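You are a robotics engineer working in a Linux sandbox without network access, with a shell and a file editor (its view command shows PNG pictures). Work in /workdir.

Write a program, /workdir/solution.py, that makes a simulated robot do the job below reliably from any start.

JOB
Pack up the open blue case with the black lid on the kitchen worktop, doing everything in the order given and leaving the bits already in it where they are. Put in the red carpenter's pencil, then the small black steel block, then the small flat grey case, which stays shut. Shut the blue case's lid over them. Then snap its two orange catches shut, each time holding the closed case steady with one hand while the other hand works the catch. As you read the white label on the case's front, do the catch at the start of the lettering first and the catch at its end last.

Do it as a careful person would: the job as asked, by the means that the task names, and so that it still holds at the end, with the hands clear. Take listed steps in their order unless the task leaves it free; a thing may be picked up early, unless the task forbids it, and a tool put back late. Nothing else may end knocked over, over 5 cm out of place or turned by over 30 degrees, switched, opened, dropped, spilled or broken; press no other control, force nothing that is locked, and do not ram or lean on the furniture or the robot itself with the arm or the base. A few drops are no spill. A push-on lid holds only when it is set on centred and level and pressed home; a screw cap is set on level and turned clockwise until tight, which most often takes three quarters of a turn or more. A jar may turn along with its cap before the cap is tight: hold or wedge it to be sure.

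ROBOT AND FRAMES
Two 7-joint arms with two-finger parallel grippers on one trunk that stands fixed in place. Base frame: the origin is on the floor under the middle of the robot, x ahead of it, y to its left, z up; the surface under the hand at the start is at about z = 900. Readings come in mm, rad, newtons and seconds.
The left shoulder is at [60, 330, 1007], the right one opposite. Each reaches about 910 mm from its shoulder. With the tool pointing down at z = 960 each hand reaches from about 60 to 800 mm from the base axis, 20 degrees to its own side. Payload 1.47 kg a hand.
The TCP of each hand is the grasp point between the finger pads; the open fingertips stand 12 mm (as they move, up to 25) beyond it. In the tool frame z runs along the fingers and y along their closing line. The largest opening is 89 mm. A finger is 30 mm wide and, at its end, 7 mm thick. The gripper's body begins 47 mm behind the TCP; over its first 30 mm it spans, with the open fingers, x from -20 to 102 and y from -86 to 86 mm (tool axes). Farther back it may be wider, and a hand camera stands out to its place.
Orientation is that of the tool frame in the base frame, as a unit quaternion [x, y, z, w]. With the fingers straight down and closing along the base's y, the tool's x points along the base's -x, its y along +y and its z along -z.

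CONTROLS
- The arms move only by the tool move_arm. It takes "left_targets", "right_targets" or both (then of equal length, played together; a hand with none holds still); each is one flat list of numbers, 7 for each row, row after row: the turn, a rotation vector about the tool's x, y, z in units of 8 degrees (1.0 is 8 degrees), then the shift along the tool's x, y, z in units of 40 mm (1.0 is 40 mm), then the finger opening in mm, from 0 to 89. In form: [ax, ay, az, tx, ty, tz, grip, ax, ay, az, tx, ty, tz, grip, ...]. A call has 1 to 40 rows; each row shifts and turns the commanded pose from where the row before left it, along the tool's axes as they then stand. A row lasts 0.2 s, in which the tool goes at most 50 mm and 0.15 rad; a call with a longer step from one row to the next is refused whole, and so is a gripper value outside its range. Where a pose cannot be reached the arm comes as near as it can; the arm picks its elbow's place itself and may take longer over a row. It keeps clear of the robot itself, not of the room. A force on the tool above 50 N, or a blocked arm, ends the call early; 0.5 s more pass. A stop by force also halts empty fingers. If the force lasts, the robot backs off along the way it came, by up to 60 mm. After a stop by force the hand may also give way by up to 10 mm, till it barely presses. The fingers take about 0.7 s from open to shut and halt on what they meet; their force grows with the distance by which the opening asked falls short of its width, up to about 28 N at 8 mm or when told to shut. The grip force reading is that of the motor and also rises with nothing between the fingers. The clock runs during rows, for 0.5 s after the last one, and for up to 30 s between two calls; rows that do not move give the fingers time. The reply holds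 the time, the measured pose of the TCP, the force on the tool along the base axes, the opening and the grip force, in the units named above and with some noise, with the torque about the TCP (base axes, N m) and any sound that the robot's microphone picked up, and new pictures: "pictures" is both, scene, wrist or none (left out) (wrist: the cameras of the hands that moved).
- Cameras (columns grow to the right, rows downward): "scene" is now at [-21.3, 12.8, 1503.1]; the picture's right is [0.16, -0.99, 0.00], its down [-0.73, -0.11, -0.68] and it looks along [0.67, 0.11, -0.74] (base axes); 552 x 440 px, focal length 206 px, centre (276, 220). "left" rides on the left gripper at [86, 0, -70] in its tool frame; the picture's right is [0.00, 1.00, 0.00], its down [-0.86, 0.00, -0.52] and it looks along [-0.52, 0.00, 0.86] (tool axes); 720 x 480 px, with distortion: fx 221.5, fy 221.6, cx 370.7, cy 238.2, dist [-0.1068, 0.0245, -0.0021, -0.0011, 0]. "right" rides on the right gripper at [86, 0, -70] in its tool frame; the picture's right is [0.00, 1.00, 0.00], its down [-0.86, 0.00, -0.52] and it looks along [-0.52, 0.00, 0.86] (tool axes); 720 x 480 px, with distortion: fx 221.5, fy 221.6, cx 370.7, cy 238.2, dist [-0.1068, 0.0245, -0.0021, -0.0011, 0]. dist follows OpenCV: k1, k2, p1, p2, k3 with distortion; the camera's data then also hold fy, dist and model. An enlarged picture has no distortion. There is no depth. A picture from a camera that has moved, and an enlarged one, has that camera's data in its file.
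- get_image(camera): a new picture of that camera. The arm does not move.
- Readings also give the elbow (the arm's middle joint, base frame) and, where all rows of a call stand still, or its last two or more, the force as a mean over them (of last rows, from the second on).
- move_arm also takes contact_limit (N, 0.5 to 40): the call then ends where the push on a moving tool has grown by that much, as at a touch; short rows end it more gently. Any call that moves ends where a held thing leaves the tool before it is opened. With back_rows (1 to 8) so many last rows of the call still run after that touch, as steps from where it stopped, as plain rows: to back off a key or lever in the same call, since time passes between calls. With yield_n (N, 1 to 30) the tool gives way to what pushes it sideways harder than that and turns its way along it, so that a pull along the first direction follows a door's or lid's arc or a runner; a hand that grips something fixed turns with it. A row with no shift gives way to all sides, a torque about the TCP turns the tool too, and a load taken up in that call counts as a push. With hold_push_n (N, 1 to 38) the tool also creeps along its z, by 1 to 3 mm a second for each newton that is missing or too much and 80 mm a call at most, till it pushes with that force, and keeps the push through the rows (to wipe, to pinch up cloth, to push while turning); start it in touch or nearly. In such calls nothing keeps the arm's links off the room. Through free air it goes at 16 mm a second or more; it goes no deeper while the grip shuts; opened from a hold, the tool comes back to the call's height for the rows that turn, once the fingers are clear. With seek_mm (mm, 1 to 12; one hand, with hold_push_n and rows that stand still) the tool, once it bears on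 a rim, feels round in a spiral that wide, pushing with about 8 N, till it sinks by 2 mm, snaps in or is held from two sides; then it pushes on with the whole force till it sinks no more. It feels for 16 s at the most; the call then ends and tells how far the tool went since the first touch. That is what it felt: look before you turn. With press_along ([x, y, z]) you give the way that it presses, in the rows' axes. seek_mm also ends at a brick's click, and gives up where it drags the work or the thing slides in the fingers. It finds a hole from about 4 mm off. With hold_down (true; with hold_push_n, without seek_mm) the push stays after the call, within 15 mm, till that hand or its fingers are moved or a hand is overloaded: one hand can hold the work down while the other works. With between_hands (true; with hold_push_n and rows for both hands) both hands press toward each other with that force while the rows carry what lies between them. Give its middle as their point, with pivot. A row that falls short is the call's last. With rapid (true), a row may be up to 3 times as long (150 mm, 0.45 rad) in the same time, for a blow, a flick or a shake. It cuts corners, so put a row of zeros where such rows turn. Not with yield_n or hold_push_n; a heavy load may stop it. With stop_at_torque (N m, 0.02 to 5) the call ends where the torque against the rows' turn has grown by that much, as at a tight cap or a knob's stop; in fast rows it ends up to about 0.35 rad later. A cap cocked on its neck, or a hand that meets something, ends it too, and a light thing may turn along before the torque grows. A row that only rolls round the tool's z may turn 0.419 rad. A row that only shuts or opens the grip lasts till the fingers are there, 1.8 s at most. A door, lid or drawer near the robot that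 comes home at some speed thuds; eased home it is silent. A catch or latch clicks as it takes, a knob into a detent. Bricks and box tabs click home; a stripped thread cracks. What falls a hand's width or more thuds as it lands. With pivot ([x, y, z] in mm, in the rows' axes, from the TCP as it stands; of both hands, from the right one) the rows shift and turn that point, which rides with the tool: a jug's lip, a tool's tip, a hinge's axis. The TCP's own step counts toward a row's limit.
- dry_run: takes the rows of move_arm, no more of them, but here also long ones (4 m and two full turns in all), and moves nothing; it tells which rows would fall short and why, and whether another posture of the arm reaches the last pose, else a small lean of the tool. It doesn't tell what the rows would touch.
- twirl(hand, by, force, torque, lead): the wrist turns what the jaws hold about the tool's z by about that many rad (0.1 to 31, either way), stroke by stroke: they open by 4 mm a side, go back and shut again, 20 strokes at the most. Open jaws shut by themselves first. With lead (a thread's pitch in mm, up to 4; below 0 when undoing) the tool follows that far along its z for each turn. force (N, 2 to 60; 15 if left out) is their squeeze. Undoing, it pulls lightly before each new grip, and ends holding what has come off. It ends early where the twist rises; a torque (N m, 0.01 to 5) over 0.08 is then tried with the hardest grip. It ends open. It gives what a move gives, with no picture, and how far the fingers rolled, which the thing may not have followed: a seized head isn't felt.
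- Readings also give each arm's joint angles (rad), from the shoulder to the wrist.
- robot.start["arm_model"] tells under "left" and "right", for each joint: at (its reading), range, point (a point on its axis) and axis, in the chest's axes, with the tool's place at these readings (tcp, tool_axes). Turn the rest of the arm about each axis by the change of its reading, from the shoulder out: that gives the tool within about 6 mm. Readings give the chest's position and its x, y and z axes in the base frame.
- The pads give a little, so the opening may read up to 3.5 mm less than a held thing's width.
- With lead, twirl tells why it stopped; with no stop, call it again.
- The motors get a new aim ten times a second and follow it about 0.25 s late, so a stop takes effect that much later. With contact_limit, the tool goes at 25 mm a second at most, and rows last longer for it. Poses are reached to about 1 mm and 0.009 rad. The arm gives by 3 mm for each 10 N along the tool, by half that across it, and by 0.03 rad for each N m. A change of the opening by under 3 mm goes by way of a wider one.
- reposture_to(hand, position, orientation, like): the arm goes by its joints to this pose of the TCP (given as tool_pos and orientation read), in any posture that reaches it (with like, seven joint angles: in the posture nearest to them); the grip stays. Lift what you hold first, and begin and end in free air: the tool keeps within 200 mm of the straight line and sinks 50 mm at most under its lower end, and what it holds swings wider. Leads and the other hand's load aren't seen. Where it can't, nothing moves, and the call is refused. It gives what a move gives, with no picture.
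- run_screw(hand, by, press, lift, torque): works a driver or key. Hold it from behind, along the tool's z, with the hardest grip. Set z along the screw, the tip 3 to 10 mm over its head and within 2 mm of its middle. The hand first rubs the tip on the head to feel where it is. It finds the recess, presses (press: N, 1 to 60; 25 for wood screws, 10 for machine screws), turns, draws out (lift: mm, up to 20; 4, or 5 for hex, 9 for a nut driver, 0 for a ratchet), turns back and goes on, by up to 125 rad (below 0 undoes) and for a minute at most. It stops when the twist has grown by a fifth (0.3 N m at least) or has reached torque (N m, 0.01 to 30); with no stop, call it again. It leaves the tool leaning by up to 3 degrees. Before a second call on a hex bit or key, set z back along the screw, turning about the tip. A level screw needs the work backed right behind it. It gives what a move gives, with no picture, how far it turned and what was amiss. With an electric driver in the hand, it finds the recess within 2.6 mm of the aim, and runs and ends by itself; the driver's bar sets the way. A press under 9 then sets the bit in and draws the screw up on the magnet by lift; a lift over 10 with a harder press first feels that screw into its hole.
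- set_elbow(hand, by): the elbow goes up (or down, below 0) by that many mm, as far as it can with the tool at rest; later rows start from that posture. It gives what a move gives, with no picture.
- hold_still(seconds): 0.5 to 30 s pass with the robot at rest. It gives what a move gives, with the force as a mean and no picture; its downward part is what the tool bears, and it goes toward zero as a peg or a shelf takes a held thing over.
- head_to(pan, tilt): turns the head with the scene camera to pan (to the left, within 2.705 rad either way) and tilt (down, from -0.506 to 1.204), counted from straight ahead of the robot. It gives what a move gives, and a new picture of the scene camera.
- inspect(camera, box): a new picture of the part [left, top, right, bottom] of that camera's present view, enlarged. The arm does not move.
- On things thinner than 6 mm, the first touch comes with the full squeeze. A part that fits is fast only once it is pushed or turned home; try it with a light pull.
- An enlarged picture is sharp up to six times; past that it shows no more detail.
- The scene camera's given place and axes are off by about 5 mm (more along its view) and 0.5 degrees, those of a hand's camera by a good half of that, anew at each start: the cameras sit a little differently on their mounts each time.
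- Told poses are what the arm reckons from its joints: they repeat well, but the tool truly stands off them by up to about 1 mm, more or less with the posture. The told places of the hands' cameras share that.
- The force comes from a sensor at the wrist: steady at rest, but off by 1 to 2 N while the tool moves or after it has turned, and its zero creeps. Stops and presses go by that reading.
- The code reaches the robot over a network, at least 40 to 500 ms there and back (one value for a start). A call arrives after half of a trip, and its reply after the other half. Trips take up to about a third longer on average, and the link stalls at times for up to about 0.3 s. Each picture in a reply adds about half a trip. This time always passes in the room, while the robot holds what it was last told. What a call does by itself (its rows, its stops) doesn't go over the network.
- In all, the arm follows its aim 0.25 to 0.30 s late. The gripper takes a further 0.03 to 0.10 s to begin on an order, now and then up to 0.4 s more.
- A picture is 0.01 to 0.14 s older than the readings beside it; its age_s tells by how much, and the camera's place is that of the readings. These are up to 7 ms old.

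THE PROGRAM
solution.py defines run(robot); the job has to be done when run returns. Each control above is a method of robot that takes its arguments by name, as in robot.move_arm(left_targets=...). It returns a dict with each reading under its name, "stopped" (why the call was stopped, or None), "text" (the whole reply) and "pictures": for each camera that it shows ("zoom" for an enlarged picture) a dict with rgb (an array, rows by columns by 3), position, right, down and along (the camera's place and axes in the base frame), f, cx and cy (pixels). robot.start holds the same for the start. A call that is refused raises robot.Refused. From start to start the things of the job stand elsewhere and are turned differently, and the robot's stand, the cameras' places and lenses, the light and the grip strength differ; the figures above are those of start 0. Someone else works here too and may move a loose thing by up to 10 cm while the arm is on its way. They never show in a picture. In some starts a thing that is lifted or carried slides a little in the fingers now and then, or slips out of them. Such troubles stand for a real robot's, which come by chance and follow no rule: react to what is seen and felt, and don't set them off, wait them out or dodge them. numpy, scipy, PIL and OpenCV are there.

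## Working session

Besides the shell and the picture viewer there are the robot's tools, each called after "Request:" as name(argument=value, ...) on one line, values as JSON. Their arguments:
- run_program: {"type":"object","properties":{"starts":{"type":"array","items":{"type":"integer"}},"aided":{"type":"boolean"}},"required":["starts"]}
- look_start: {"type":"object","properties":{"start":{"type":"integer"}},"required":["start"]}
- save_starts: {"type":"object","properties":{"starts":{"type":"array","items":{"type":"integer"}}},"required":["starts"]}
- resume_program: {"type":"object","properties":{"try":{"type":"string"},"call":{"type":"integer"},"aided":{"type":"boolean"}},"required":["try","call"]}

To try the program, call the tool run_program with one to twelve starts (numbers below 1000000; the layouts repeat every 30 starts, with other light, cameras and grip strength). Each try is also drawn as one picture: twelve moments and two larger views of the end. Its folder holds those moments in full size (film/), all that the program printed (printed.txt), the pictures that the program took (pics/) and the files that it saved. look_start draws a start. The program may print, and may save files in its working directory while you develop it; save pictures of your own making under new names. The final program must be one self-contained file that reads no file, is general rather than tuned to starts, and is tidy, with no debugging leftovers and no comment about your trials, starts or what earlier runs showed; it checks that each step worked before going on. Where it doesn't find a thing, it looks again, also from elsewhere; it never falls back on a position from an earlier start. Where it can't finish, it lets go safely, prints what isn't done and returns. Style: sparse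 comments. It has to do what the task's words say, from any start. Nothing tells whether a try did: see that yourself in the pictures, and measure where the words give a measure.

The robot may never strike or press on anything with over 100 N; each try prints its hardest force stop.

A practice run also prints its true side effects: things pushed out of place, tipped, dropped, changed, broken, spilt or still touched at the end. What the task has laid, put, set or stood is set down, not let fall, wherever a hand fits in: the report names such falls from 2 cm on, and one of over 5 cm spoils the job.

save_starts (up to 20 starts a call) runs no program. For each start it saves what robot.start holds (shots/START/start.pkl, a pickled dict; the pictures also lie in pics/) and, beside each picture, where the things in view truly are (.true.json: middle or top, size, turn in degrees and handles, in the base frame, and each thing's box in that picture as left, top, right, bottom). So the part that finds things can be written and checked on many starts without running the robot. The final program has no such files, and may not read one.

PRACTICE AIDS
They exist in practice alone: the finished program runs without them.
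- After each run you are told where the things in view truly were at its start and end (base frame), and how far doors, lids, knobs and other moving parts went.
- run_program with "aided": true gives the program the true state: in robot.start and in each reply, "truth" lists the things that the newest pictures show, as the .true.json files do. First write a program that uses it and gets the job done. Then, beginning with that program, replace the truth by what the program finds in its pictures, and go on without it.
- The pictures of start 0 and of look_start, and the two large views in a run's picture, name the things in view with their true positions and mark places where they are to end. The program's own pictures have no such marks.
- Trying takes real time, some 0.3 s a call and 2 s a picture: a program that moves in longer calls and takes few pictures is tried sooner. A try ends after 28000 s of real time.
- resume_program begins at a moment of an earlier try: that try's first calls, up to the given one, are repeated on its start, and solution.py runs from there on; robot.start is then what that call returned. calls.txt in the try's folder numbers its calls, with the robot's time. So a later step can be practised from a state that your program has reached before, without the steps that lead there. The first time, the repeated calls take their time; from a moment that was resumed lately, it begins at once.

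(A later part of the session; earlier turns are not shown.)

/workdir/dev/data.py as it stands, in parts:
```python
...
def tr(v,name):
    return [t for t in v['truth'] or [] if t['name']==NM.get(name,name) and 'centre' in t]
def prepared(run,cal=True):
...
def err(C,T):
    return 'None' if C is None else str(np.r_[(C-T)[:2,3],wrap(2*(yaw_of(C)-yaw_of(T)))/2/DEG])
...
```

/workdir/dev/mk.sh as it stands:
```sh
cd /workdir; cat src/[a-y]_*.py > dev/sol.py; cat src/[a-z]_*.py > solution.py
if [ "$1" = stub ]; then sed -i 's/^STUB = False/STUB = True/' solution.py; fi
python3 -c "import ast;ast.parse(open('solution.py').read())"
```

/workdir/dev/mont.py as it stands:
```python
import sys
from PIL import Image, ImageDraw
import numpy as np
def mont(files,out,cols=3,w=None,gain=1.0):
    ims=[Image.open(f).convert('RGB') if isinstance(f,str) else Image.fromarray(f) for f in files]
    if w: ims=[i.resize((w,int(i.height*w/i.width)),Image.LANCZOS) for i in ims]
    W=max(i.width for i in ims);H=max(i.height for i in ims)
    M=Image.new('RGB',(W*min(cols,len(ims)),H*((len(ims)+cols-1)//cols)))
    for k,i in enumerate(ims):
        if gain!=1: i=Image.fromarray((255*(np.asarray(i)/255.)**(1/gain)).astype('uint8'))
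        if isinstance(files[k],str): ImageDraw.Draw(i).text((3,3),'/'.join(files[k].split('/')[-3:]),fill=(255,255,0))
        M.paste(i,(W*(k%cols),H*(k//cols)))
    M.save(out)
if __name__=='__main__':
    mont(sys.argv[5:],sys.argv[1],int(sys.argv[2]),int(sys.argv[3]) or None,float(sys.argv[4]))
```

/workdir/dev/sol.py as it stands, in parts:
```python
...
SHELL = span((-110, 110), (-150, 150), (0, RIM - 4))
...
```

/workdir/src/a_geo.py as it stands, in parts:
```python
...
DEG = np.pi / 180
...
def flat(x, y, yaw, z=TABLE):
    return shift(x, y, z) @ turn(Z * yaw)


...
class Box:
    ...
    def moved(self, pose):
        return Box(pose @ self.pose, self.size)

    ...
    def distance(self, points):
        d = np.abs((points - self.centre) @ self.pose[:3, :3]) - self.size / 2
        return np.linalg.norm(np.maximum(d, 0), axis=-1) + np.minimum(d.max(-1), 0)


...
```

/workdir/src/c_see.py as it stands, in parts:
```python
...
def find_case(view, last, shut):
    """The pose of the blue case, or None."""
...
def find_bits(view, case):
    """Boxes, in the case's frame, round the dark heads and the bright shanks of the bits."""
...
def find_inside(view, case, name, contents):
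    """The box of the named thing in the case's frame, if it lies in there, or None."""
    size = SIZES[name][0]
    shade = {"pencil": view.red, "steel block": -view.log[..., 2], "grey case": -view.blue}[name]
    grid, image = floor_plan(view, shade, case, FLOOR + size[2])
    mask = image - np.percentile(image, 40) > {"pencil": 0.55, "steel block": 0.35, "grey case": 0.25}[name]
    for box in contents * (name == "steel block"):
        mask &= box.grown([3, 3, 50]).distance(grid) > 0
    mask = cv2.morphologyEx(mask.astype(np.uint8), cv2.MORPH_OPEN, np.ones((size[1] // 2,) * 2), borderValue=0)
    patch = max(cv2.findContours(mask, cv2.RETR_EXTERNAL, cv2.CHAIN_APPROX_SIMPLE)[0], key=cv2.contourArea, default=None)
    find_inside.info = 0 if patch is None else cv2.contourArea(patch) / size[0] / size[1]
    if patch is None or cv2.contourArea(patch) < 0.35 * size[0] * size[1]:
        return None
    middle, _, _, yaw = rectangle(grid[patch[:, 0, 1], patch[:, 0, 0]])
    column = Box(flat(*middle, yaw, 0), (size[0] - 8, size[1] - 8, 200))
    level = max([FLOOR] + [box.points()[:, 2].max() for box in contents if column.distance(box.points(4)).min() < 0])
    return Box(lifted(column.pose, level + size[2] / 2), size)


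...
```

```bash
cd /workdir && cat src/f_job.py src/z_dev.py; cat dev/t3.py dev/data.py
```

```text
# The job

def other(hand):
    return "left" if hand == "right" else "right"


class Job:
    def __init__(self, robot):
        self.rig = Rig(robot)
        self.case, self.lid, self.catches = None, LID_OPEN, dict.fromkeys(SIDE, CATCH_OPEN)
        self.loose, self.packed, self.bits, self.held = {}, {}, [], dict.fromkeys(SIDE)

    def case_parts(self):
        if self.case is None:
            return []
        parts = [wall.moved(self.case) for wall in WALLS] + lid_parts(self.case, self.lid)
        return parts + [part for side in SIDE for part in catch_parts(self.case, side, self.catches[side])]

    def obstacles(self, but=None):
        return [CUPBOARD] + self.case_parts() + [bulk(name, box) for name, box in self.loose.items() if name != but]

    def contents(self):
        return self.bits + [bulk(name, box) for name, box in self.packed.items()]

    def go(self, hand, *poses, **options):
        if not self.rig.move(hand, *poses, **options):
            raise Failed(f"the {hand} hand was stopped: {self.rig.now['stopped']}")
        if self.rig.miss(hand, poses[-1]) > 5:
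            self.rig.move(hand, poses[-1], **options)
        if self.rig.miss(hand, poses[-1]) > 10:
            raise Failed(f"the {hand} hand fell short of its aim")

    def travel(self, hand, pose, step=35):
        gap = max(self.rig.gap(hand), self.rig.opening[hand])
        way = route(hand, self.rig.pose(hand), pose, gap, self.obstacles() + [WORKTOP], self.held[hand])
        self.go(hand, *way, step=step)

    def park(self, hand):
        pose = aimed([400, 420 * SIDE[hand], TABLE + 250], 0, LOOK_DOWN)
        if self.rig.miss(hand, pose) > 20:
            self.travel(hand, pose)

    def look(self, hand):
        """Takes a picture and notes where the case and the loose things are."""
        view = self.rig.view(hand)
        if self.held[hand]:
            view.hidden |= view.cover([self.held[hand].grown(6).moved(self.rig.pose(hand))])
        case = find_case(view, self.case)
        if case is not None:
            self.case = case
        view.shows_case = case is not None
        if self.case is not None and not self.held[hand]:
            hidden = view.hidden | view.cover([b.grown(2) for b in self.case_parts() + [SHELL.moved(self.case)]])
            for name in SIZES:
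                if name not in self.packed:
                    box = find_thing(view, name, hidden)
                    if box:
                        self.loose[name] = box
                    elif name in self.loose and in_plain_view(view, self.loose[name], hidden):
                        del self.loose[name]
        return view

    def survey(self):
        for hand in SIDE:
            self.look(hand)
        for hand in SIDE:
            self.park(hand)
            self.look(hand)
        if self.case is None:
            raise Failed("the blue case was not found")
        self.bits = find_bits(self.look_inside("left"), self.case)

    def look_inside(self, hand):
        self.park(other(hand))
        for _ in range(3):
            pose = self.case @ aimed([-98, 0, 160], 0, LOOK_DOWN)
            self.travel(hand, pose)
            view = self.look(hand)
            if view.shows_case and self.rig.miss(hand, self.case @ shift(-98, 0, 160)) < 25:
                return view
        raise Failed("the inside of the case could not be seen")

    def search(self, name):
        for (x, y), hand in itertools.product(LOOKOUTS, SIDE):
            if name in self.loose:
                break
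            self.park(other(hand))
            self.travel(hand, aimed([x, y * SIDE[hand], TABLE + 250], 0, LOOK_DOWN))
            self.look(hand)
        if name not in self.loose:
            raise Failed(f"the {name} was not found")
        return self.loose[name]

    def take(self, name):
        thing = None
        for _ in range(6):
            last, thing = thing, self.search(name)
            hand, grasp = plan_transfer(name, thing, self.case, self.contents(), self.obstacles(but=name))
            if grasp is None:
                raise Failed(f"no hand can get at the {name}")
            self.park(other(hand))
            self.travel(hand, grasp.hover)
            if last and np.linalg.norm(thing.centre - last.centre) < 12:
                break
            self.look(hand)
        else:
            raise Failed(f"the {name} was not seen in the same place twice")
        self.rig.grip(hand, grasp.opening)
        self.rig.move(hand, grasp.near, grasp.pose @ shift(0, 0, -6), step=5, contact_limit=5)
        if self.rig.miss(hand, grasp.pose) < 9:
            self.rig.move(hand, lifted(grasp.pose, -3 * grasp.on_surface), step=2, contact_limit=3)
            print("touch", (self.rig.pose(hand) - grasp.pose)[:3, 3], bool(self.rig.now["stopped"]))
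        if self.rig.miss(hand, grasp.pose) > 6:
            self.rig.move(hand, grasp.near, grasp.hover, step=15)
            raise Failed(f"the fingers met something beside the {name}")
        if self.rig.now["stopped"]:
            self.rig.move(hand, lifted(self.rig.pose(hand), 1))
        self.rig.grip(hand, 0)
        print("grip", self.rig.now[hand + "_finger_gap"], (self.rig.pose(hand) - grasp.pose)[:3, 3], self.rig.now[hand + "_contact_force"])
        if not self.holds(hand, grasp):
            self.rig.grip(hand, grasp.opening)
            self.rig.move(hand, grasp.near, grasp.hover, step=15)
            raise Failed(f"the fingers missed the {name}")
        self.held[hand] = grasp.held
        del self.loose[name]
        self.go(hand, grasp.high, step=15)
        return hand, grasp

    def holds(self, hand, grasp):
        return -8 <= self.rig.gap(hand) - grasp.width <= 3

    def put(self, name, hand, grasp):
        release, spot = release_gap(name, grasp.width), None
        for _ in range(4):
            last, spot = spot, best_spot(hand, name, grasp.held, release, self.case, self.contents())[1]
            if spot is None:
                raise Failed(f"there is no room for the {name}")
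            above = lifted(spot, grasp.high[2, 3] - spot[2, 3])
            self.travel(hand, above, step=22)
            if not self.holds(hand, grasp):
                raise Failed(f"the {name} slipped out")
            if last is not None and np.linalg.norm((spot - last)[:3, 3]) < 10:
                break
            self.look(hand)
        if self.rig.move(hand, lifted(spot, 8), step=5, contact_limit=4):
            self.rig.move(hand, lifted(spot, -12), step=2, contact_limit=3)
        print("put", (self.rig.pose(hand) - spot)[:3, 3], bool(self.rig.now["stopped"]), self.rig.now[hand + "_contact_force"])
        if self.rig.pose(hand)[2, 3] > spot[2, 3] + 14:
            raise Failed(f"the {name} met something on its way in")
        self.packed[name] = grasp.held.moved(inverse(self.case) @ self.rig.pose(hand))
        self.rig.grip(hand, release)
        self.held[hand] = None
        self.go(hand, self.rig.pose(hand) @ shift(0, 0, -25), step=8)
        self.go(hand, lifted(self.rig.pose(hand), above[2, 3] - self.rig.pose(hand)[2, 3]), step=20)
        self.rig.grip(hand, WIDE)
        self.look_inside(hand)

    def pack(self, name):
        self.put(name, *self.take(name))

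    def shut_lid(self):
        def at_edge(angle, back=0):
            lid, along = lid_frame(angle * DEG), unit([0.34, -0.94, -0.15])
            pose, across = shift(*apply(lid, [-180, 150, 3]) - back * along), unit(np.cross(along, lid[:3, 0]))
            pose[:3, :3] = np.c_[np.cross(across, along), across, along]
            return self.case @ pose

        def under_tab(angle, drop=0, back=0):
            point = apply(lid_frame(angle * DEG), [-TAB_END - 8, 0, 0]) - [back, 0, drop]
            return self.case @ aimed(point, 10 * DEG, 45 * DEG) @ shift(-15.5, 0, 0)

        self.park("right")
        self.rig.opening["right"] = 0
        self.travel("left", at_edge(95, 70))
        self.look("left")
        self.travel("left", at_edge(95, 70))
        self.go("left", at_edge(95), step=5, contact_limit=4)
        self.rig.opening["left"] = 36
        self.go("left", *[at_edge(angle) for angle in range(90, 29, -5)], step=12)
        self.lid = 27 * DEG
        self.travel("right", under_tab(22, 10, 50))
        self.go("right", under_tab(22, 10), under_tab(22), step=10)
        self.go("left", at_edge(22), step=6)
        self.rig.opening["left"] = 50
        self.go("left", at_edge(22, 70), step=15)
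        self.go("right", *[under_tab(angle) for angle in range(20, 3, -4)], step=6)
        self.go("right", under_tab(0), under_tab(0, 10), step=3)
        self.go("right", under_tab(0, 10, 30), under_tab(0, -60, 50), step=15)
        self.lid = 0
        self.rig.view("right")
        self.rig.view("left")
        self.park("left")
        self.rig.opening["right"] = WIDE
        self.travel("right", self.case @ aimed([-180, 0, 160], 0, LOOK_DOWN))
        self.rig.view("right")

    def snap(self, side):
        holder = other(side)

        def on_lid(height):
            return self.case @ aimed([-55, 85 * SIDE[holder], LID_TOP + height], 0, 0) @ shift(0, 0, -tip(0))

        def on_catch(angle, out=0):
            point = apply(catch_frame(side, angle * DEG), [-2, 0, 32]) - [out, 0, 0]
            return self.case @ aimed(point, 0, 25 * DEG) @ shift(-15, 0, 1 - tip(0))

        self.rig.opening = dict.fromkeys(SIDE, 0)
        self.park(side)
        self.travel(holder, on_lid(40))
        self.rig.view(holder)
        self.go(holder, on_lid(12), step=10)
        if self.rig.move(holder, on_lid(-8), step=2, contact_limit=3):
            raise Failed("the lid was not felt")
        print("lid", (self.rig.pose(holder) - on_lid(0))[:3, 3])
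        self.rig.rest(holder, hold_push_n=20, hold_down=True)
        self.travel(side, lifted(on_catch(45, 40), 70))
        self.rig.view(side)
        self.go(side, on_catch(45, 40), on_catch(45, 18), step=12)
        self.rig.view(side)
        for angle in (45, 30, 20, 15, 10, 5, 0, -5):
            free = self.rig.move(side, on_catch(angle), step=3, contact_limit=5)
            print("catch", angle, self.rig.heard, self.rig.now[side + "_contact_force"], self.rig.now[holder + "_contact_force"])
            if "click" in self.rig.heard or not free:
                break
        self.catches[side] = 0
        self.go(side, on_catch(30, 30), lifted(on_catch(45, 40), 70), step=12)
        self.rig.view(side)
        self.go(holder, on_lid(60), step=12)


def run(robot):
    job = Job(robot)
    job.survey()
    for name in SIZES:
        job.pack(name)
    job.shut_lid()
    for side in SIDE:
        job.snap(side)
    for hand in SIDE:
        job.park(hand)


# ---- development hooks ----
import pickle, time, traceback
np.set_printoptions(precision=1, suppress=True, linewidth=200)
NM = {'pencil': 'carpenter pencil', 'steel block': 'steel spacer', 'grey case': 'driver bit case'}
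STUB = False
_run, _view, _plan = run, Rig.view, plan_transfer
G = {"n": 0, "calls": 0}


class Spy:
    def __init__(self, robot):
        self.r, self.start, self.Refused = robot, robot.start, robot.Refused

    def __getattr__(self, name):
        def call(**kw):
            rep = getattr(self.r, name)(**kw)
            G["calls"] += 1
            G["rep"] = rep
            if name == "move_arm":
                h = "left" if "left_targets" in kw else "right"
                heard = [l for l in rep["text"].splitlines() if l.startswith("heard")]
                with open("moves.txt", "a") as f:
                    print(G["calls"], h, rep["time_s"], len(kw[h + "_targets"]) // 7, rep[h + "_tool_pos"], "F", rep[h + "_contact_force"], "gap", rep[h + "_finger_gap"], "q", rep[h + "_joint angles"], "el", rep[h + "_elbow"], heard, rep["stopped"], file=f)
                if heard or (rep["stopped"] and "as much as was asked" not in rep["stopped"]):
                    print("  #", G["calls"], h, rep["time_s"], rep[h + "_tool_pos"], heard, rep["stopped"])
            return rep
        return call


def view(self, hand):
    v = _view(self, hand)
    rep, job = G["rep"], G["job"]
    G["truth"] = rep.get("truth")
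    where = [f.name for f in traceback.extract_stack() if f.name in dir(Job)]
    pic = dict(rep["pictures"][hand]); pic.pop("rgb")
    G.setdefault("log", []).append(dict(call=G["calls"], hand=hand, pic=pic, tool=self.pose(hand), gap=self.gap(hand), truth=G["truth"], where=where,
        offsets=list(self.offsets[hand]), packed={n: (b.pose, b.size) for n, b in job.packed.items()}, case=job.case, lid=job.lid, catches=dict(job.catches),
        held=job.held[hand] and (job.held[hand].pose, job.held[hand].size)))
    pickle.dump(G["log"], open("views.pkl", "wb"))
    return v


def plan_transfer(name, thing, *a):
    t = time.time()
    hand, grasp = _plan(name, thing, *a)
    print("plan", G["calls"], name, thing.centre, round(yaw_of(thing.pose) / DEG), hand, *(grasp.info if grasp else ()), f"{time.time() - t:.1f}s")
    return hand, grasp


Rig.view = view
if STUB:
    def _t(name):
        return [t for t in G["truth"] if t["name"] == name and "centre" in t]

    def find_case(view, last=None):
        for t in _t("boring bit case"):
            return flat(*t["centre"][:2], (t["yaw"] + 90) * DEG)

    def find_thing(view, name, hidden):
        for t in _t(NM[name]):
            b = Box(flat(*t["centre"][:2], t["yaw"] * DEG, 900 + SIZES[name][0][2] / 2), SIZES[name][0])
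            return Box(b.pose @ shift(0, -3, 0), (110, 76, 31)) if name == "grey case" else b

    def find_bits(view, case):
        return [b for u in (-55, 0, 55) for v in (-60, 60) for b in (span((u - 11, u + 11), (v - 41, v - 25), (4, 27)), span((u - 5, u + 5), (v - 25, v + 41), (11, 21)))]


def run(robot):
    init = Job.__init__

    def keep(self, r):
        G["job"] = self
        init(self, r)
    Job.__init__ = keep
    t = time.time()
    try:
        _run(Spy(robot))
    except Exception:
        print(traceback.format_exc()[-900:])
    Job.__init__ = init
    print("calls", G["calls"], "time", G["rep"]["time_s"], "real", round(time.time() - t), "cpu", round(time.process_time()))
import sys,pickle,time
from sol import *
from truth import truth
np.set_printoptions(precision=0,suppress=True,linewidth=200)
NM={'pencil':'carpenter pencil','steel block':'steel spacer','grey case':'driver bit case'}
def bits():
    o=[]
    for u in(-55,0,55):
        for v in(-60,60):
            o+=[span((u-11,u+11),(v-41,v-25),(4,27)),span((u-5,u+5),(v-25,v+41),(11,21))]
    return o
for s in range(30):
    Tr=truth(s);t=Tr['boring bit case'];C=flat(*t['centre'][:2],(t['yaw']+90)*DEG)
    th={n:Box(flat(*Tr[k]['centre'][:2],Tr[k]['yaw']*DEG,900+SIZES[n][0][2]/2),SIZES[n][0]) for n,k in NM.items()}
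    cont=bits()
    for n in NM:
        t0=time.time()
        b=th.pop(n)
        ob=[w.moved(C) for w in WALLS]+lid_parts(C,95*DEG)+catch_parts(C,'left',.78)+catch_parts(C,'right',.78)+list(th.values())
        h,g=plan_transfer(n,b,C,cont,ob)
        if g is None: print(s,n,'NONE');continue
        sc,P=best_spot(h,n,g.held,release_gap(n,g.width),C,cont)
        pl=g.held.moved(inverse(C)@P);cont.append(bulk(n,pl))
        print(s,n[:3],h[0],*g.info,pl.centre,round(yaw_of(P)/DEG),f'{time.time()-t0:.1f}s',end=' | ')
    print()
import pickle,glob,os
from PIL import Image
from sol import *
np.set_printoptions(precision=1,suppress=True,linewidth=200)
NM={'pencil':'carpenter pencil','steel block':'steel spacer','grey case':'driver bit case'}
def views(run):
    L=pickle.load(open(run+'/views.pkl','rb'))
    fs=[f for f in sorted(glob.glob(run+'/pics/*.png')) if '/000_' not in f and 'zoom' not in f and 'scene' not in f]
    for v,f in zip(L,fs):
        assert v['hand'] in f
        v['file']=f; v['id']=os.path.basename(run)+'/'+os.path.basename(f)[:-4]; v['w']='.'.join(w for w in v['where'] if w not in('look','pack','view','attempt','work'))
        v['pic']['rgb']=np.asarray(Image.open(f).convert('RGB'))
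    return L[:len(fs)]
def tr(v,name):
    return [t for t in v['truth'] or [] if t['name']==NM.get(name,name) and 'centre' in t]
def prepared(run,cal=True):
    offs={h:[] for h in SIDE}
    for i,v in enumerate(views(run)):
        h=v['hand'];T=v['tool']
        if v['gap']>=88 and T[2,3]<1250:
            o,m=camera_offset(View(v['pic']),T,v['gap'])
            if m>0.8: offs[h].append(o)
        w=View(v['pic'],T[:3,:3]@np.median(offs[h] if cal and offs[h] else [np.zeros(3)],0))
        w.hidden|=w.cover([p.grown(1.5).moved(T) for p in gripper(v['gap'])])
        if v['held']: w.hidden|=w.cover([Box(*v['held']).grown(8).moved(T)])
        t=tr(v,'boring bit case')
        v['C']=flat(*t[0]['centre'][:2],(t[0]['yaw']+90)*DEG) if t else v['case']
        yield v,w
def err(C,T):
    return 'None' if C is None else str(np.r_[(C-T)[:2,3],wrap(2*(yaw_of(C)-yaw_of(T)))/2/DEG])
from mont import mont
def draw(w,boxes,img=None,k=2,crop=None):
    im=np.exp(w.log)-6 if img is None else np.dstack([img]*3)
    if img is None: im=255*np.clip(im/np.percentile(im,90),0,1)**.7
    im=cv2.resize(np.clip(im,0,255).astype(np.uint8),None,fx=k,fy=k,interpolation=cv2.INTER_CUBIC)
    for b in boxes:
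        for p in w.project(apply(b.pose,outline(w,b)[0])):
            x,y=((p+.5)*k-.5).round().astype(int)
            if 0<=x<im.shape[1] and 0<=y<im.shape[0]: im[y,x]=(0,255,0)
    if crop: im=im[crop[1]*k:crop[3]*k,crop[0]*k:crop[2]*k]
    return im
```

```bash
cd /workdir && sh dev/mk.sh && cd dev && time python3 t3.py; cat v5.py; cat truth.py top.py; nproc; free -g
```

```text
0 pen l (0, 0, 0, 20, 1) 79.1 4.4 0.0 [-28.  -4.   9.] 90 0.1s | 0 ste r (1, 0, 0, 22, 2) 79.4 5.4 3.0 [  -2. -120.   14.] 90 0.2s | 0 gre r (0, 0, 0, 19, 12) 29.2 2.2 0.0 [-34. -38.  36.] 0 0.1s | 
1 pen l (0, 0, 0, 20, 1) 97.0 4.4 0.0 [-28.  -4.   9.] 87 0.1s | 1 ste r (1, 0, 0, 22, 2) 60.4 6.9 3.0 [   0. -122.   14.] 87 0.2s | 1 gre r (0, 0, 0, 19, 12) 44.1 2.2 0.0 [-34. -38.  36.] -3 0.1s | 
2 pen l (2, 28, 0, 20, 1) 10.6 4.6 5.6 [-28.  24.   9.] -91 0.2s | 2 ste r (1, 0, 0, 22, 2) 21.1 7.4 3.0 [  -0. -120.   14.] 89 0.2s | 2 gre r (0, 0, 0, 19, 12) 68.7 2.2 0.0 [-34. -38.  36.] -1 0.1s | 
3 pen l (0, 0, 0, 20, 1) 47.5 4.4 0.0 [-28.  -4.   9.] 90 0.1s | 3 ste r (3, 0, 0, 22, 2) 109.0 5.4 3.0 [  -2. -120.   14.] -90 0.2s | 3 gre r (0, -8, 0, 19, 12) 45.6 2.2 1.6 [-36. -38.  36.] 0 0.1s | 
4 pen l (0, 0, 0, 20, 1) 68.1 4.4 0.0 [-28.  -4.   9.] 90 0.1s | 4 ste r (1, 0, 0, 22, 2) 24.7 7.0 3.0 [ -4. 120.  14.] -90 0.2s | 4 gre r (0, 0, 0, 19, 12) 36.5 2.2 0.0 [-34. -38.  36.] 0 0.1s | 
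5 pen l (2, 0, 0, 20, 1) 51.5 4.4 0.0 [-28.  -4.   9.] -90 0.1s | 5 ste r (1, 0, 0, 22, 2) 32.8 7.0 3.0 [ -4. 120.  14.] 90 0.2s | 5 gre r (0, 0, 0, 19, 12) 94.4 2.2 0.0 [-34. -38.  36.] 0 0.1s | 
6 pen l (0, 0, 0, 20, 1) 130.3 4.4 0.0 [-28.  -4.   9.] 90 0.1s | 6 ste r (1, 0, 0, 22, 2) 9.8 6.5 3.7 [ -4. 120.  14.] 90 0.2s | 6 gre r (0, 0, 0, 19, 12) 106.4 2.2 0.0 [-34. -38.  36.] 0 0.1s | 
7 pen l (0, 0, 0, 20, 1) 90.6 4.4 0.0 [-28.  -4.   9.] 90 0.1s | 7 ste r (1, 0, 0, 22, 2) 18.6 6.9 3.0 [  -0. -122.   14.] -90 0.1s | 7 gre r (0, 0, 0, 19, 12) 186.3 2.2 0.0 [-34. -38.  36.] 0 0.1s | 
8 pen l (0, 0, 0, 20, 1) 203.6 4.4 0.0 [-28.  -4.   9.] 87 0.1s | 8 ste r (1, 0, 16, 22, 2) 12.3 6.5 7.0 [ -4. 120.  14.] 87 0.2s | 8 gre r (0, 0, 0, 19, 12) 83.2 2.2 0.0 [-34. -38.  36.] -3 0.1s | 
9 pen l (0, 0, 32, 20, 1) 79.5 2.8 10.4 [-28. -14.   9.] -84 1.2s | 9 ste r (3, 0, 0, 22, 2) 57.8 5.6 3.0 [-82. -50.  14.] 6 0.3s | 9 gre r (0, 0, 8, 19, 12) 71.6 0.7 2.0 [-10. -42.  37.] 6 0.3s | 
10 pen l (2, 0, 32, 20, 1) 99.7 2.8 10.4 [-28. -14.   9.] -90 0.9s | 10 ste r (3, 0, 0, 22, 2) 66.8 5.4 3.0 [ -8. 120.  14.] -90 0.3s | 10 gre r (0, 0, 0, 19, 12) 92.1 2.2 0.0 [-34. -38.  36.] 0 0.1s | 
11 pen l (0, 0, 0, 20, 1) 115.1 4.4 0.0 [-28.  -4.   9.] 90 0.1s | 11 ste r (3, 0, 0, 12, 2) 8.2 6.9 13.4 [   0. -122.   14.] 90 0.3s | 11 gre r (0, 0, 0, 19, 12) 43.3 2.2 0.0 [-34. -38.  36.] 0 0.1s | 
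12 pen l (2, 0, 0, 20, 1) 63.5 4.4 0.0 [-28.  -4.   9.] -90 0.1s | 12 ste r (0, 0, 24, 22, 2) 16.8 2.8 8.5 [ 28. -50.  14.] 0 0.5s | 12 gre r (0, 0, 0, 19, 12) 22.9 1.4 0.0 [-38.  78.  36.] 180 0.1s | 
13 pen l (0, 0, 0, 20, 1) 32.7 4.4 0.0 [-28.  -4.   9.] 90 0.1s | 13 ste r (3, 0, 0, 22, 2) 60.5 6.5 3.0 [ -4. 120.  14.] 90 0.2s | 13 gre r (0, 0, 0, 19, 12) 95.3 2.2 0.0 [-34. -38.  36.] 0 0.1s | 
14 pen l (2, 14, 0, 20, 1) 12.7 4.5 2.8 [-28.  10.   9.] -90 0.1s | 14 ste r (1, 0, 0, 22, 2) 11.4 6.9 3.0 [  -0. -120.   14.] 90 0.2s | 14 gre r (0, 0, 0, 19, 12) 148.0 2.2 0.0 [-34. -38.  36.] 0 0.1s | 
15 pen l (0, -28, 32, 20, 1) 15.1 2.7 16.2 [-28. -42.   9.] -90 0.9s | 15 ste r (1, 0, 0, 22, 2) 12.9 6.5 3.0 [ -4. 120.  14.] 90 0.2s | 15 gre r (0, 0, 0, 19, 12) 50.7 2.2 0.0 [-34. -38.  36.] 0 0.1s | 
16 pencil NONE
16 ste r (1, 0, 0, 22, 2) 10.2 5.1 3.0 [-82. -50.  14.] 0 0.1s | 16 gre r (0, 0, 16, 19, 12) 117.0 0.9 4.0 [ 10. -44.  37.] 0 0.3s | 
17 pen l (0, 0, 0, 20, 1) 16.8 4.4 0.0 [-28.  -4.   9.] 90 0.1s | 17 ste r (1, 0, 0, 22, 2) 67.0 6.5 3.0 [ -4. 120.  14.] 90 0.2s | 17 gre r (0, 0, 0, 19, 12) 54.8 2.2 0.0 [-34. -38.  36.] 0 0.1s | 
18 pen l (2, 0, 0, 20, 1) 144.6 4.4 0.0 [-28.  -4.   9.] -90 0.1s | 18 ste r (3, 0, 0, 22, 2) 79.7 7.0 3.0 [ -4. 120.  14.] 90 0.2s | 18 gre r (0, 0, 0, 19, 12) 74.4 2.2 0.0 [-34. -38.  36.] 0 0.1s | 
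19 pen l (0, 0, 0, 20, 1) 74.5 4.4 0.0 [-28.  -4.   9.] 90 0.1s | 19 ste r (1, 0, 0, 22, 2) 63.8 5.4 3.0 [  -2. -120.   14.] 90 0.2s | 19 gre r (0, 0, 0, 19, 12) 22.9 2.2 0.0 [-34. -38.  36.] 0 0.1s | 
20 pen l (0, 0, 0, 20, 1) 32.6 4.4 0.0 [-28.  -4.   9.] 90 0.1s | 20 ste r (1, 0, 0, 22, 2) 51.4 7.0 3.0 [ -4. 120.  14.] 90 0.3s | 20 gre r (0, 0, 0, 19, 12) 74.4 2.2 0.0 [-34. -38.  36.] 0 0.1s | 
21 pen l (0, 0, 0, 20, 1) 88.0 4.4 0.0 [-28.  -4.   9.] 92 0.1s | 21 ste r (3, 0, 0, 22, 2) 31.3 5.1 3.0 [-82. -50.  14.] 2 0.3s | 21 gre r (0, 0, 0, 19, 12) 94.9 1.4 0.0 [-38.  78.  36.] -178 0.1s | 
22 pen l (0, 0, 0, 20, 1) 36.7 4.4 0.0 [-28.  -4.   9.] 90 0.1s | 22 ste r (1, 0, 8, 22, 2) 51.4 3.0 7.0 [-80. -50.  14.] 0 0.5s | 22 gre r (0, 0, 24, 19, 12) 124.2 1.9 6.0 [ 14. -38.  37.] 0 0.6s | 
23 pen l (0, 0, 0, 20, 1) 112.1 4.4 0.0 [-28.  -4.   9.] 90 0.1s | 23 ste r (0, 0, 24, 22, 2) 23.5 2.8 8.5 [ 28. -50.  14.] 0 0.4s | 23 gre r (0, 0, 0, 19, 12) 105.1 1.4 0.0 [-38.  78.  36.] 0 0.1s | 
24 pen l (0, 0, 0, 20, 1) 104.9 4.4 0.0 [-28.  -4.   9.] 90 0.1s | 24 ste r (3, 0, 0, 22, 2) 57.6 5.4 3.0 [  -2. -120.   14.] -90 0.3s | 24 gre r (0, 0, 0, 19, 12) 134.2 2.2 0.0 [-34. -38.  36.] 0 0.1s | 
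25 pen l (2, 0, 0, 20, 1) 96.5 4.4 0.0 [-28.  -4.   9.] -90 0.1s | 25 ste r (1, 0, 0, 22, 2) 29.3 6.5 3.0 [ -4. 120.  14.] 90 0.3s | 25 gre r (0, 0, 0, 19, 12) 42.4 2.2 0.0 [-34. -38.  36.] 0 0.1s | 
26 pen l (2, 0, 0, 20, 1) 207.9 4.4 0.0 [-28.  -4.   9.] -91 0.1s | 26 ste r (3, 0, 0, 22, 2) 13.9 6.9 3.0 [   0. -122.   14.] 89 0.2s | 26 gre r (0, 0, 0, 19, 12) 24.8 2.2 0.0 [-34. -38.  36.] -1 0.1s | 
27 pen l (0, 0, 0, 20, 1) 90.0 4.4 0.0 [-28.  -4.   9.] 97 0.1s | 27 ste r (1, 0, 0, 22, 2) 88.5 7.0 3.0 [ -4. 120.  14.] -83 0.2s | 27 gre r (0, 0, 0, 19, 12) 57.3 2.2 0.0 [-34. -38.  36.] 7 0.1s | 
28 pencil NONE
28 ste r (2, 0, 0, 22, 2) 20.5 3.0 1.9 [-28. -50.  14.] 0 0.1s | 28 gre r (0, 0, 0, 19, 12) 165.8 1.4 0.0 [-38.  78.  36.] 0 0.1s | 
29 pen l (0, -28, 0, 20, 1) 15.9 4.6 5.6 [ 0. -4.  9.] 0 0.4s | 29 ste r (0, 0, 0, 22, 2) 75.1 3.0 1.9 [-28. -50.  14.] 0 0.1s | 29 gre r (0, 0, 16, 19, 12) 55.7 1.4 4.0 [-38.  78.  37.] 0 0.3s | 
from data import *
import sys,time
for r in sys.argv[1:]:
  bits=[]
  for v,w in prepared(r):
    C=v['C']
    if v['w'].endswith('look_inside') and not v['held'] and v['lid']:
        c=find_case(w,C,False)
        if not bits: bits=find_bits(w,c); cont=list(bits); print(r[-12:],len(bits)//2,'bits')
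        o=''
        for n in NM:
            b=find_inside(w,c,n,cont); t=tr(v,n); ins=bool(t) and SHELL.moved(C).distance(np.array(t[0]['centre']))<0
            if b or ins or find_inside.info>.1: o+=f' {n[:3]} {ins} {find_inside.info:.2f} '+(err(c@b.pose,flat(*t[0]['centre'][:2],t[0]['yaw']*DEG))+f' z{b.centre[2]:.0f}' if b and t else '-')
        if o: print('   ',v['id'][-9:],o)
    if v['w'].endswith('take') or v['w'].endswith('approach'):
        n=[n for n in NM if n not in v['packed']][0]; t=tr(v,n)
        if not t: continue
        T=flat(*t[0]['centre'][:2],t[0]['yaw']*DEG)@shift(-10*(n=='pencil'),-3*(n=='grey case'),0)
        hid=w.hidden|w.cover([b.grown(3) for b in [SHELL.moved(C)]+lid_parts(C,95*DEG)+catch_parts(C,'left',.78)+catch_parts(C,'right',.78)])
        t0=time.time();b=find_thing(w,n,hid,None)
        print('   ',v['id'][-9:],n,b and (err(b.pose,T),np.array2string(b.info,precision=2)),f'{time.time()-t0:.1f}s')
import json,glob
def truth(s):
    T={}
    for f in sorted(glob.glob(f'/workdir/shots/{s}/pics/*.true.json')):
        for t in json.load(open(f))['things']:
            n=t['name']+(' top' if 'top' in t else '')
            T[n]=t
    return T
if __name__=='__main__':
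  import pickle
  for s in range(30):
    T=truth(s)
    st=pickle.load(open(f'/workdir/shots/{s}/start.pkl','rb'))
    print('==',s, st['left_tool_pos'], st['right_tool_pos'], st['chest position'], st['head pan, tilt'])
    for n,t in sorted(T.items()):
        print('   ',n,{k:v for k,v in t.items() if k in('centre','top','size','yaw','now','pivot')})
import sys,pickle
from sol import *
from truth import truth
from mont import mont
ims=[]
for s in map(int,sys.argv[1:]):
    st=pickle.load(open(f'/workdir/shots/{s}/start.pkl','rb'))
    xs=np.arange(1150,150,-2.5); ys=np.arange(1000,-1000,-2.5)
    P=np.stack(np.meshgrid(xs,ys,indexing='ij'),-1); P=np.dstack([P,np.full(P.shape[:2],900.)])
    v=View(st['pictures']['scene']); uv=v.project(P).astype(np.float32)
    im=cv2.remap(np.exp(v.log)-6,uv[...,0],uv[...,1],cv2.INTER_LINEAR); im=np.clip(im*110/np.median(im),0,255).astype(np.uint8).copy()
    for x in range(200,1150,100):
        r=int((1150-x)/2.5); im[r,::6]=(255,255,0); cv2.putText(im,str(x),(0,r),0,.35,(255,255,0))
    for y in range(-900,1000,300):
        c=int((1000-y)/2.5); im[::6,c]=(255,255,0); cv2.putText(im,str(y),(c,395),0,.35,(255,255,0))
    cv2.putText(im,f"{s} {truth(s)['boring bit case']['centre'][:2]}",(300,14),0,.5,(0,255,255))
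    ims.append(im)
mont(ims,'m.png',2)
2
               total        used        free      shared  buff/cache   available
Mem:               3           0           3           0           0           3
Swap:              0           0           0
real	0m17.516s
user	0m17.080s
sys	0m0.612s
```

```bash
cd /workdir && ls runs/010_start9 runs/010_start9/pics; cat runs/010_start9/printed.txt | head -60; ls runs/010_start9/*.png
```

```text
runs/010_start9:
calls.txt
film
film.png
moves.txt
pics
printed.txt
solution.py
views.pkl

runs/010_start9/pics:
000_left.json
000_left.png
000_right.json
000_right.png
000_scene.json
000_scene.png
001_left.json
001_left.png
002_right.json
002_right.png
005_left.json
005_left.png
008_right.json
008_right.png
010_left.json
010_left.png
013_left.json
013_left.png
025_left.json
025_left.png
037_left.json
037_left.png
041_right.json
041_right.png
051_right.json
051_right.png
063_right.json
063_right.png
066_right.json
066_right.png
076_right.json
076_right.png
087_right.json
087_right.png
091_left.json
091_left.png
104_right.json
104_right.png
105_left.json
105_left.png
109_right.json
109_right.png
111_right.json
111_right.png
117_left.json
117_left.png
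119_left.json
119_left.png
127_left.json
127_left.png
132_left.json
132_left.png
138_right.json
138_right.png
140_right.json
140_right.png
148_right.json
148_right.png
plan 8 pencil [577. 269. 904.] 14 left (0, 0, 32, 0, 20, 1) 79.5 2.8 10.4 1.4s
plan 10 pencil [577. 269. 904.] 14 left (0, 0, 32, 0, 20, 1) 79.5 2.8 10.4 1.4s
touch [-1.2 -0.4 -0.8] True
grip 12.9 [-1.2 -0.2  0.4] [0.1, 0.0, -0.1]
put [-0.1 -0.5  1.6] True [-0.1, -0.1, 0.2]
plan 28 steel block [ 509. -350.  909.] 118 right (3, 0, 0, 0, 22, 2) 41.7 5.6 3.0 0.2s
plan 31 steel block [ 509. -350.  909.] 118 right (3, 0, 0, 0, 22, 2) 41.7 5.6 3.0 0.2s
touch [-0.4 -0.3  0.4] False
grip 34.7 [-0.4 -0.3  0.4] [-0.2, 0.0, 0.2]
put [-0.5  0.3  1.1] True [-0.1, -0.1, 0.1]
plan 48 grey case [ 656.8 -330.8  915.5] 113 right (0, 0, 8, 0, 19, 12) 21.1 0.3 2.0 0.2s
plan 50 grey case [ 656.8 -330.8  915.5] 113 right (0, 0, 8, 0, 19, 12) 21.1 0.3 2.0 0.2s
touch [ 0.3 -0.2  0.4] False
grip 75.5 [ 0.2 -0.2  0.4] [0.1, -0.1, 0.1]
put [ 0.1  0.  -5. ] True [0.6, 0.1, -1.3]
lid [ 0.3 -0.   1.3]
catch 45  [-0.2, -0.6, -0.2] [-4.5, -1.8, 19.8]
catch 30  [-0.8, 0.1, 0.0] [-4.7, -1.7, 19.4]
catch 20  [0.1, -0.3, -0.5] [-4.4, -1.7, 19.6]
catch 15  [-0.9, 0.3, 0.0] [-4.8, -1.9, 20.2]
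  # 99 left 205.3 [537.7, 53.1, 993.1] ['heard: click'] None
catch 10 heard: click [-0.1, 0.2, 0.0] [-4.4, -1.5, 20.1]
lid [-0.2 -0.4  2.8]
catch 45  [-0.1, -0.2, -0.1] [-4.6, 2.2, 20.1]
catch 30  [-0.3, -0.1, -0.6] [-4.7, 2.5, 20.7]
catch 20  [-1.0, -0.2, 0.3] [-4.2, 2.6, 20.5]
catch 15  [-0.5, 0.3, 0.2] [-4.2, 2.5, 20.3]
  # 118 right 235.7 [558.2, -137.9, 993.0] ['heard: click'] None
catch 10 heard: click [-0.3, 0.1, 0.1] [-4.1, 2.6, 20.4]
calls 124 time 247.3 real 548 cpu 10
runs/010_start9/film.png
```

View /workdir/runs/010_start9/film.png

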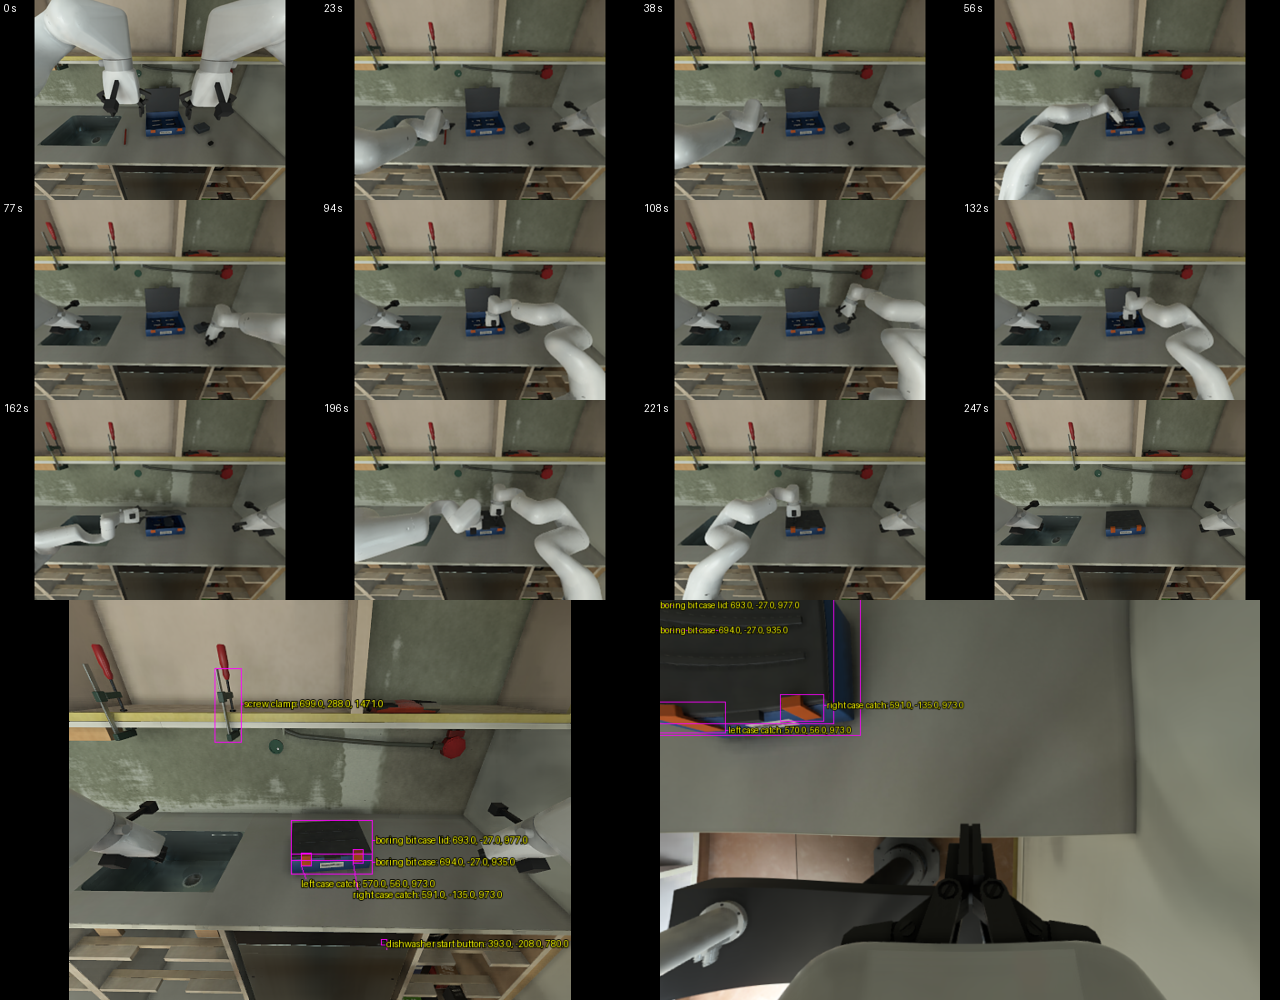

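```bash
cd /workdir && python3 dev/mont.py dev/m.png 2 900 1 runs/010_start9/pics/010_left.png runs/010_start9/pics/037_left.png runs/010_start9/pics/063_right.png runs/010_start9/pics/087_right.png
```

```text
(no output)
```

View /workdir/dev/m.png

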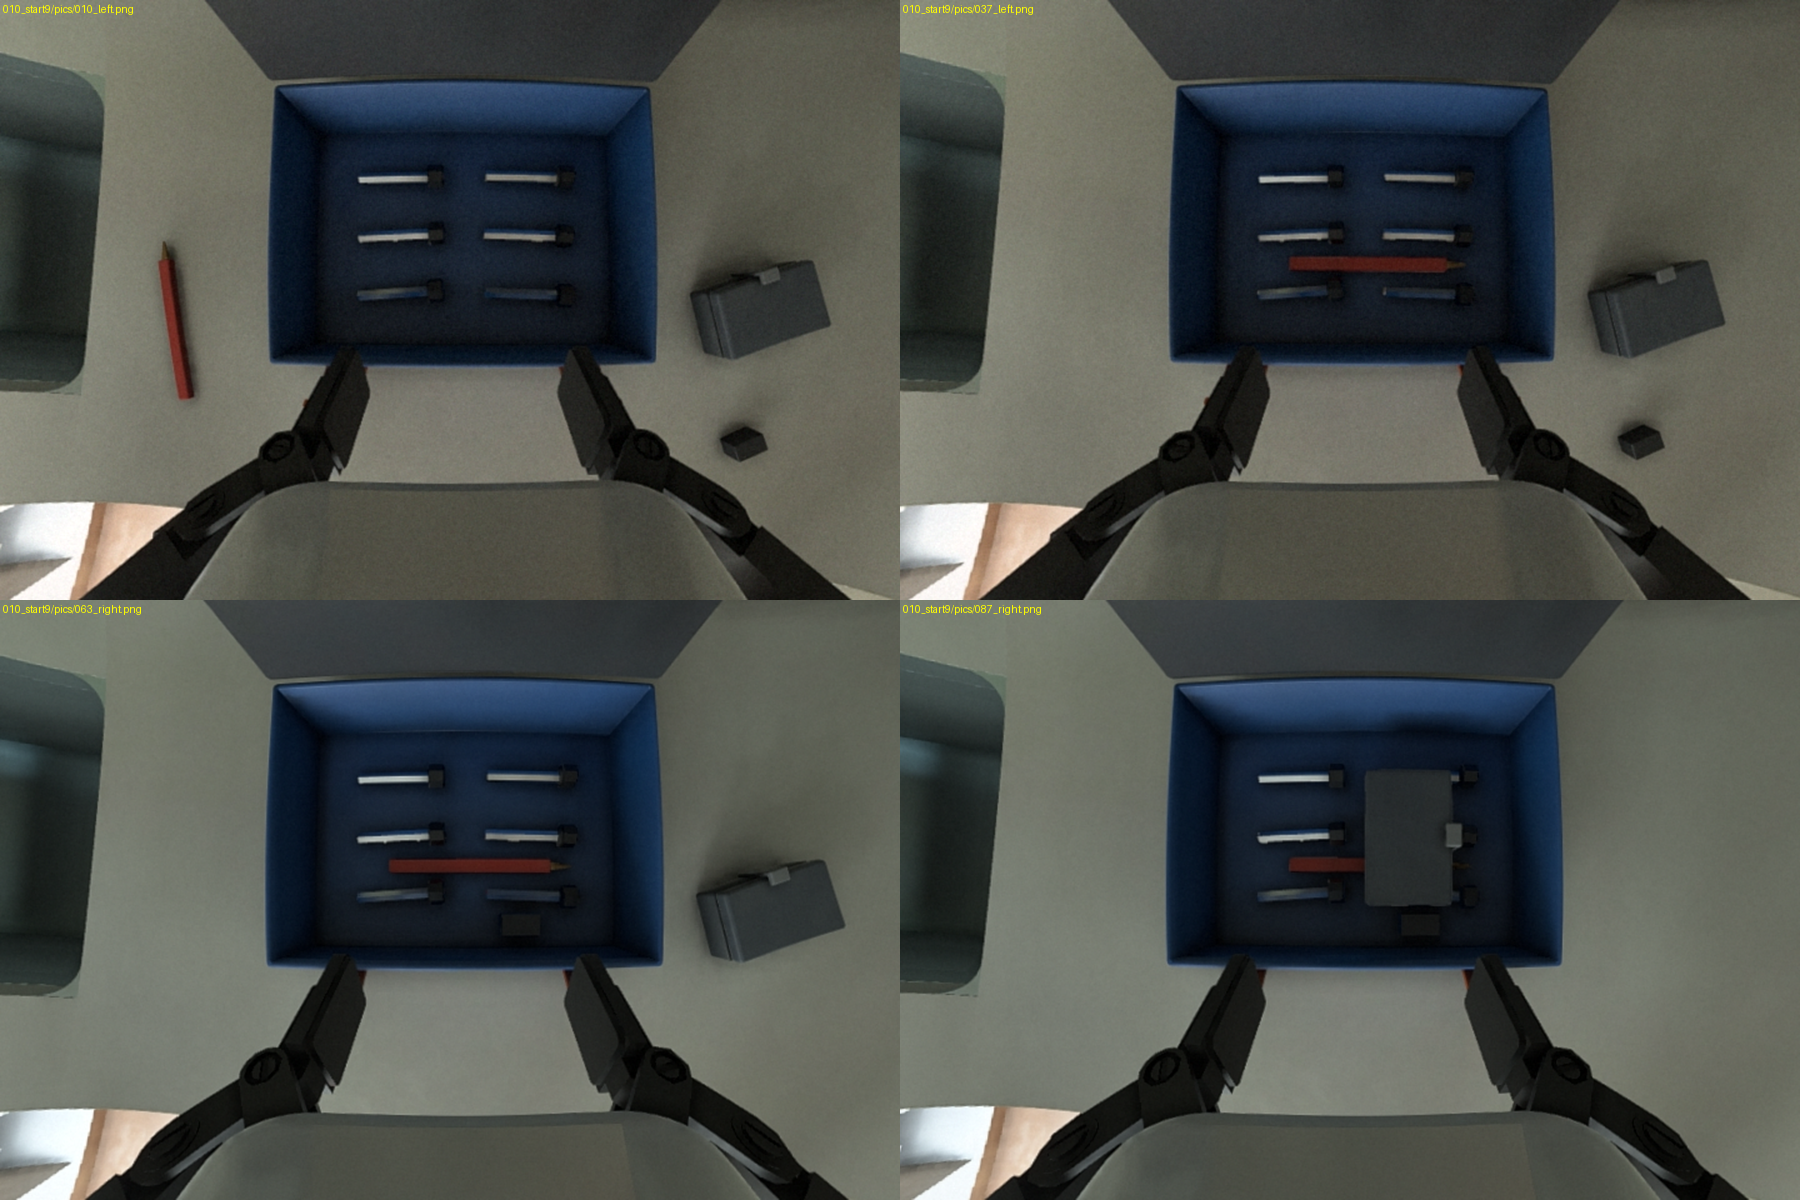

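```bash
cd /workdir && python3 - <<'E'
import re
p='src/c_see.py';s=open(p).read()
old=s[s.index('    mask = image - np.percentile(image, 40)'):s.index('    for box in contents * (name')]
new='''    ground = np.percentile(image, 40)
    if name == "steel block":
        ground = np.maximum(median_filter(image, (101, 1)), median_filter(image, (1, 101)))
    mask = image - ground > {"pencil": 0.55, "steel block": 0.2, "grey case": 0.25}[name]
    find_inside.dbg = image - ground
'''
s=s.replace(old,new);open(p,'w').write(s)
E
sh dev/mk.sh; cd dev; cat > v6.py <<'E'
from data import *
import sys
ims=[]
for r in sys.argv[1:]:
  bits=[]
  for v,w in prepared(r):
    C=v['C']
    if v['w'].endswith('look_inside') and not v['held'] and v['lid']:
        c=find_case(w,C,False)
        if not bits: bits=find_bits(w,c)
        n='steel block'
        b=find_inside(w,c,n,bits); t=tr(v,n); ins=bool(t) and SHELL.moved(C).distance(np.array(t[0]['centre']))<0
        print(v['id'],ins,round(find_inside.info,2),b and t and err(c@b.pose,flat(*t[0]['centre'][:2],t[0]['yaw']*DEG)))
        d=find_inside.dbg[::-1,::-1]
        ims.append(np.dstack([np.clip(128+d*300,0,255).astype(np.uint8)]*3))
mont(ims,'m.png',5)
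E
python3 v6.py ../runs/009_start0 ../runs/010_start{2,9,15,16,23,28}
```

```text
009_start0/010_left False 0 None
009_start0/037_left False 0 None
009_start0/064_right True 0.2 None
010_start2/010_left False 0.13 None
010_start2/037_left False 0 None
010_start2/063_right True 0.17 None
010_start2/087_right True 0 None
010_start9/010_left False 0 None
010_start9/037_left False 0 None
010_start9/063_right True 0 None
010_start9/087_right True 0.14 None
010_start15/010_left False 0.15 None
010_start16/010_left False 0 None
010_start23/010_left False 0.21 None
010_start23/036_left False 0 None
010_start28/011_left False 0 None
010_start28/037_left False 0 None
```

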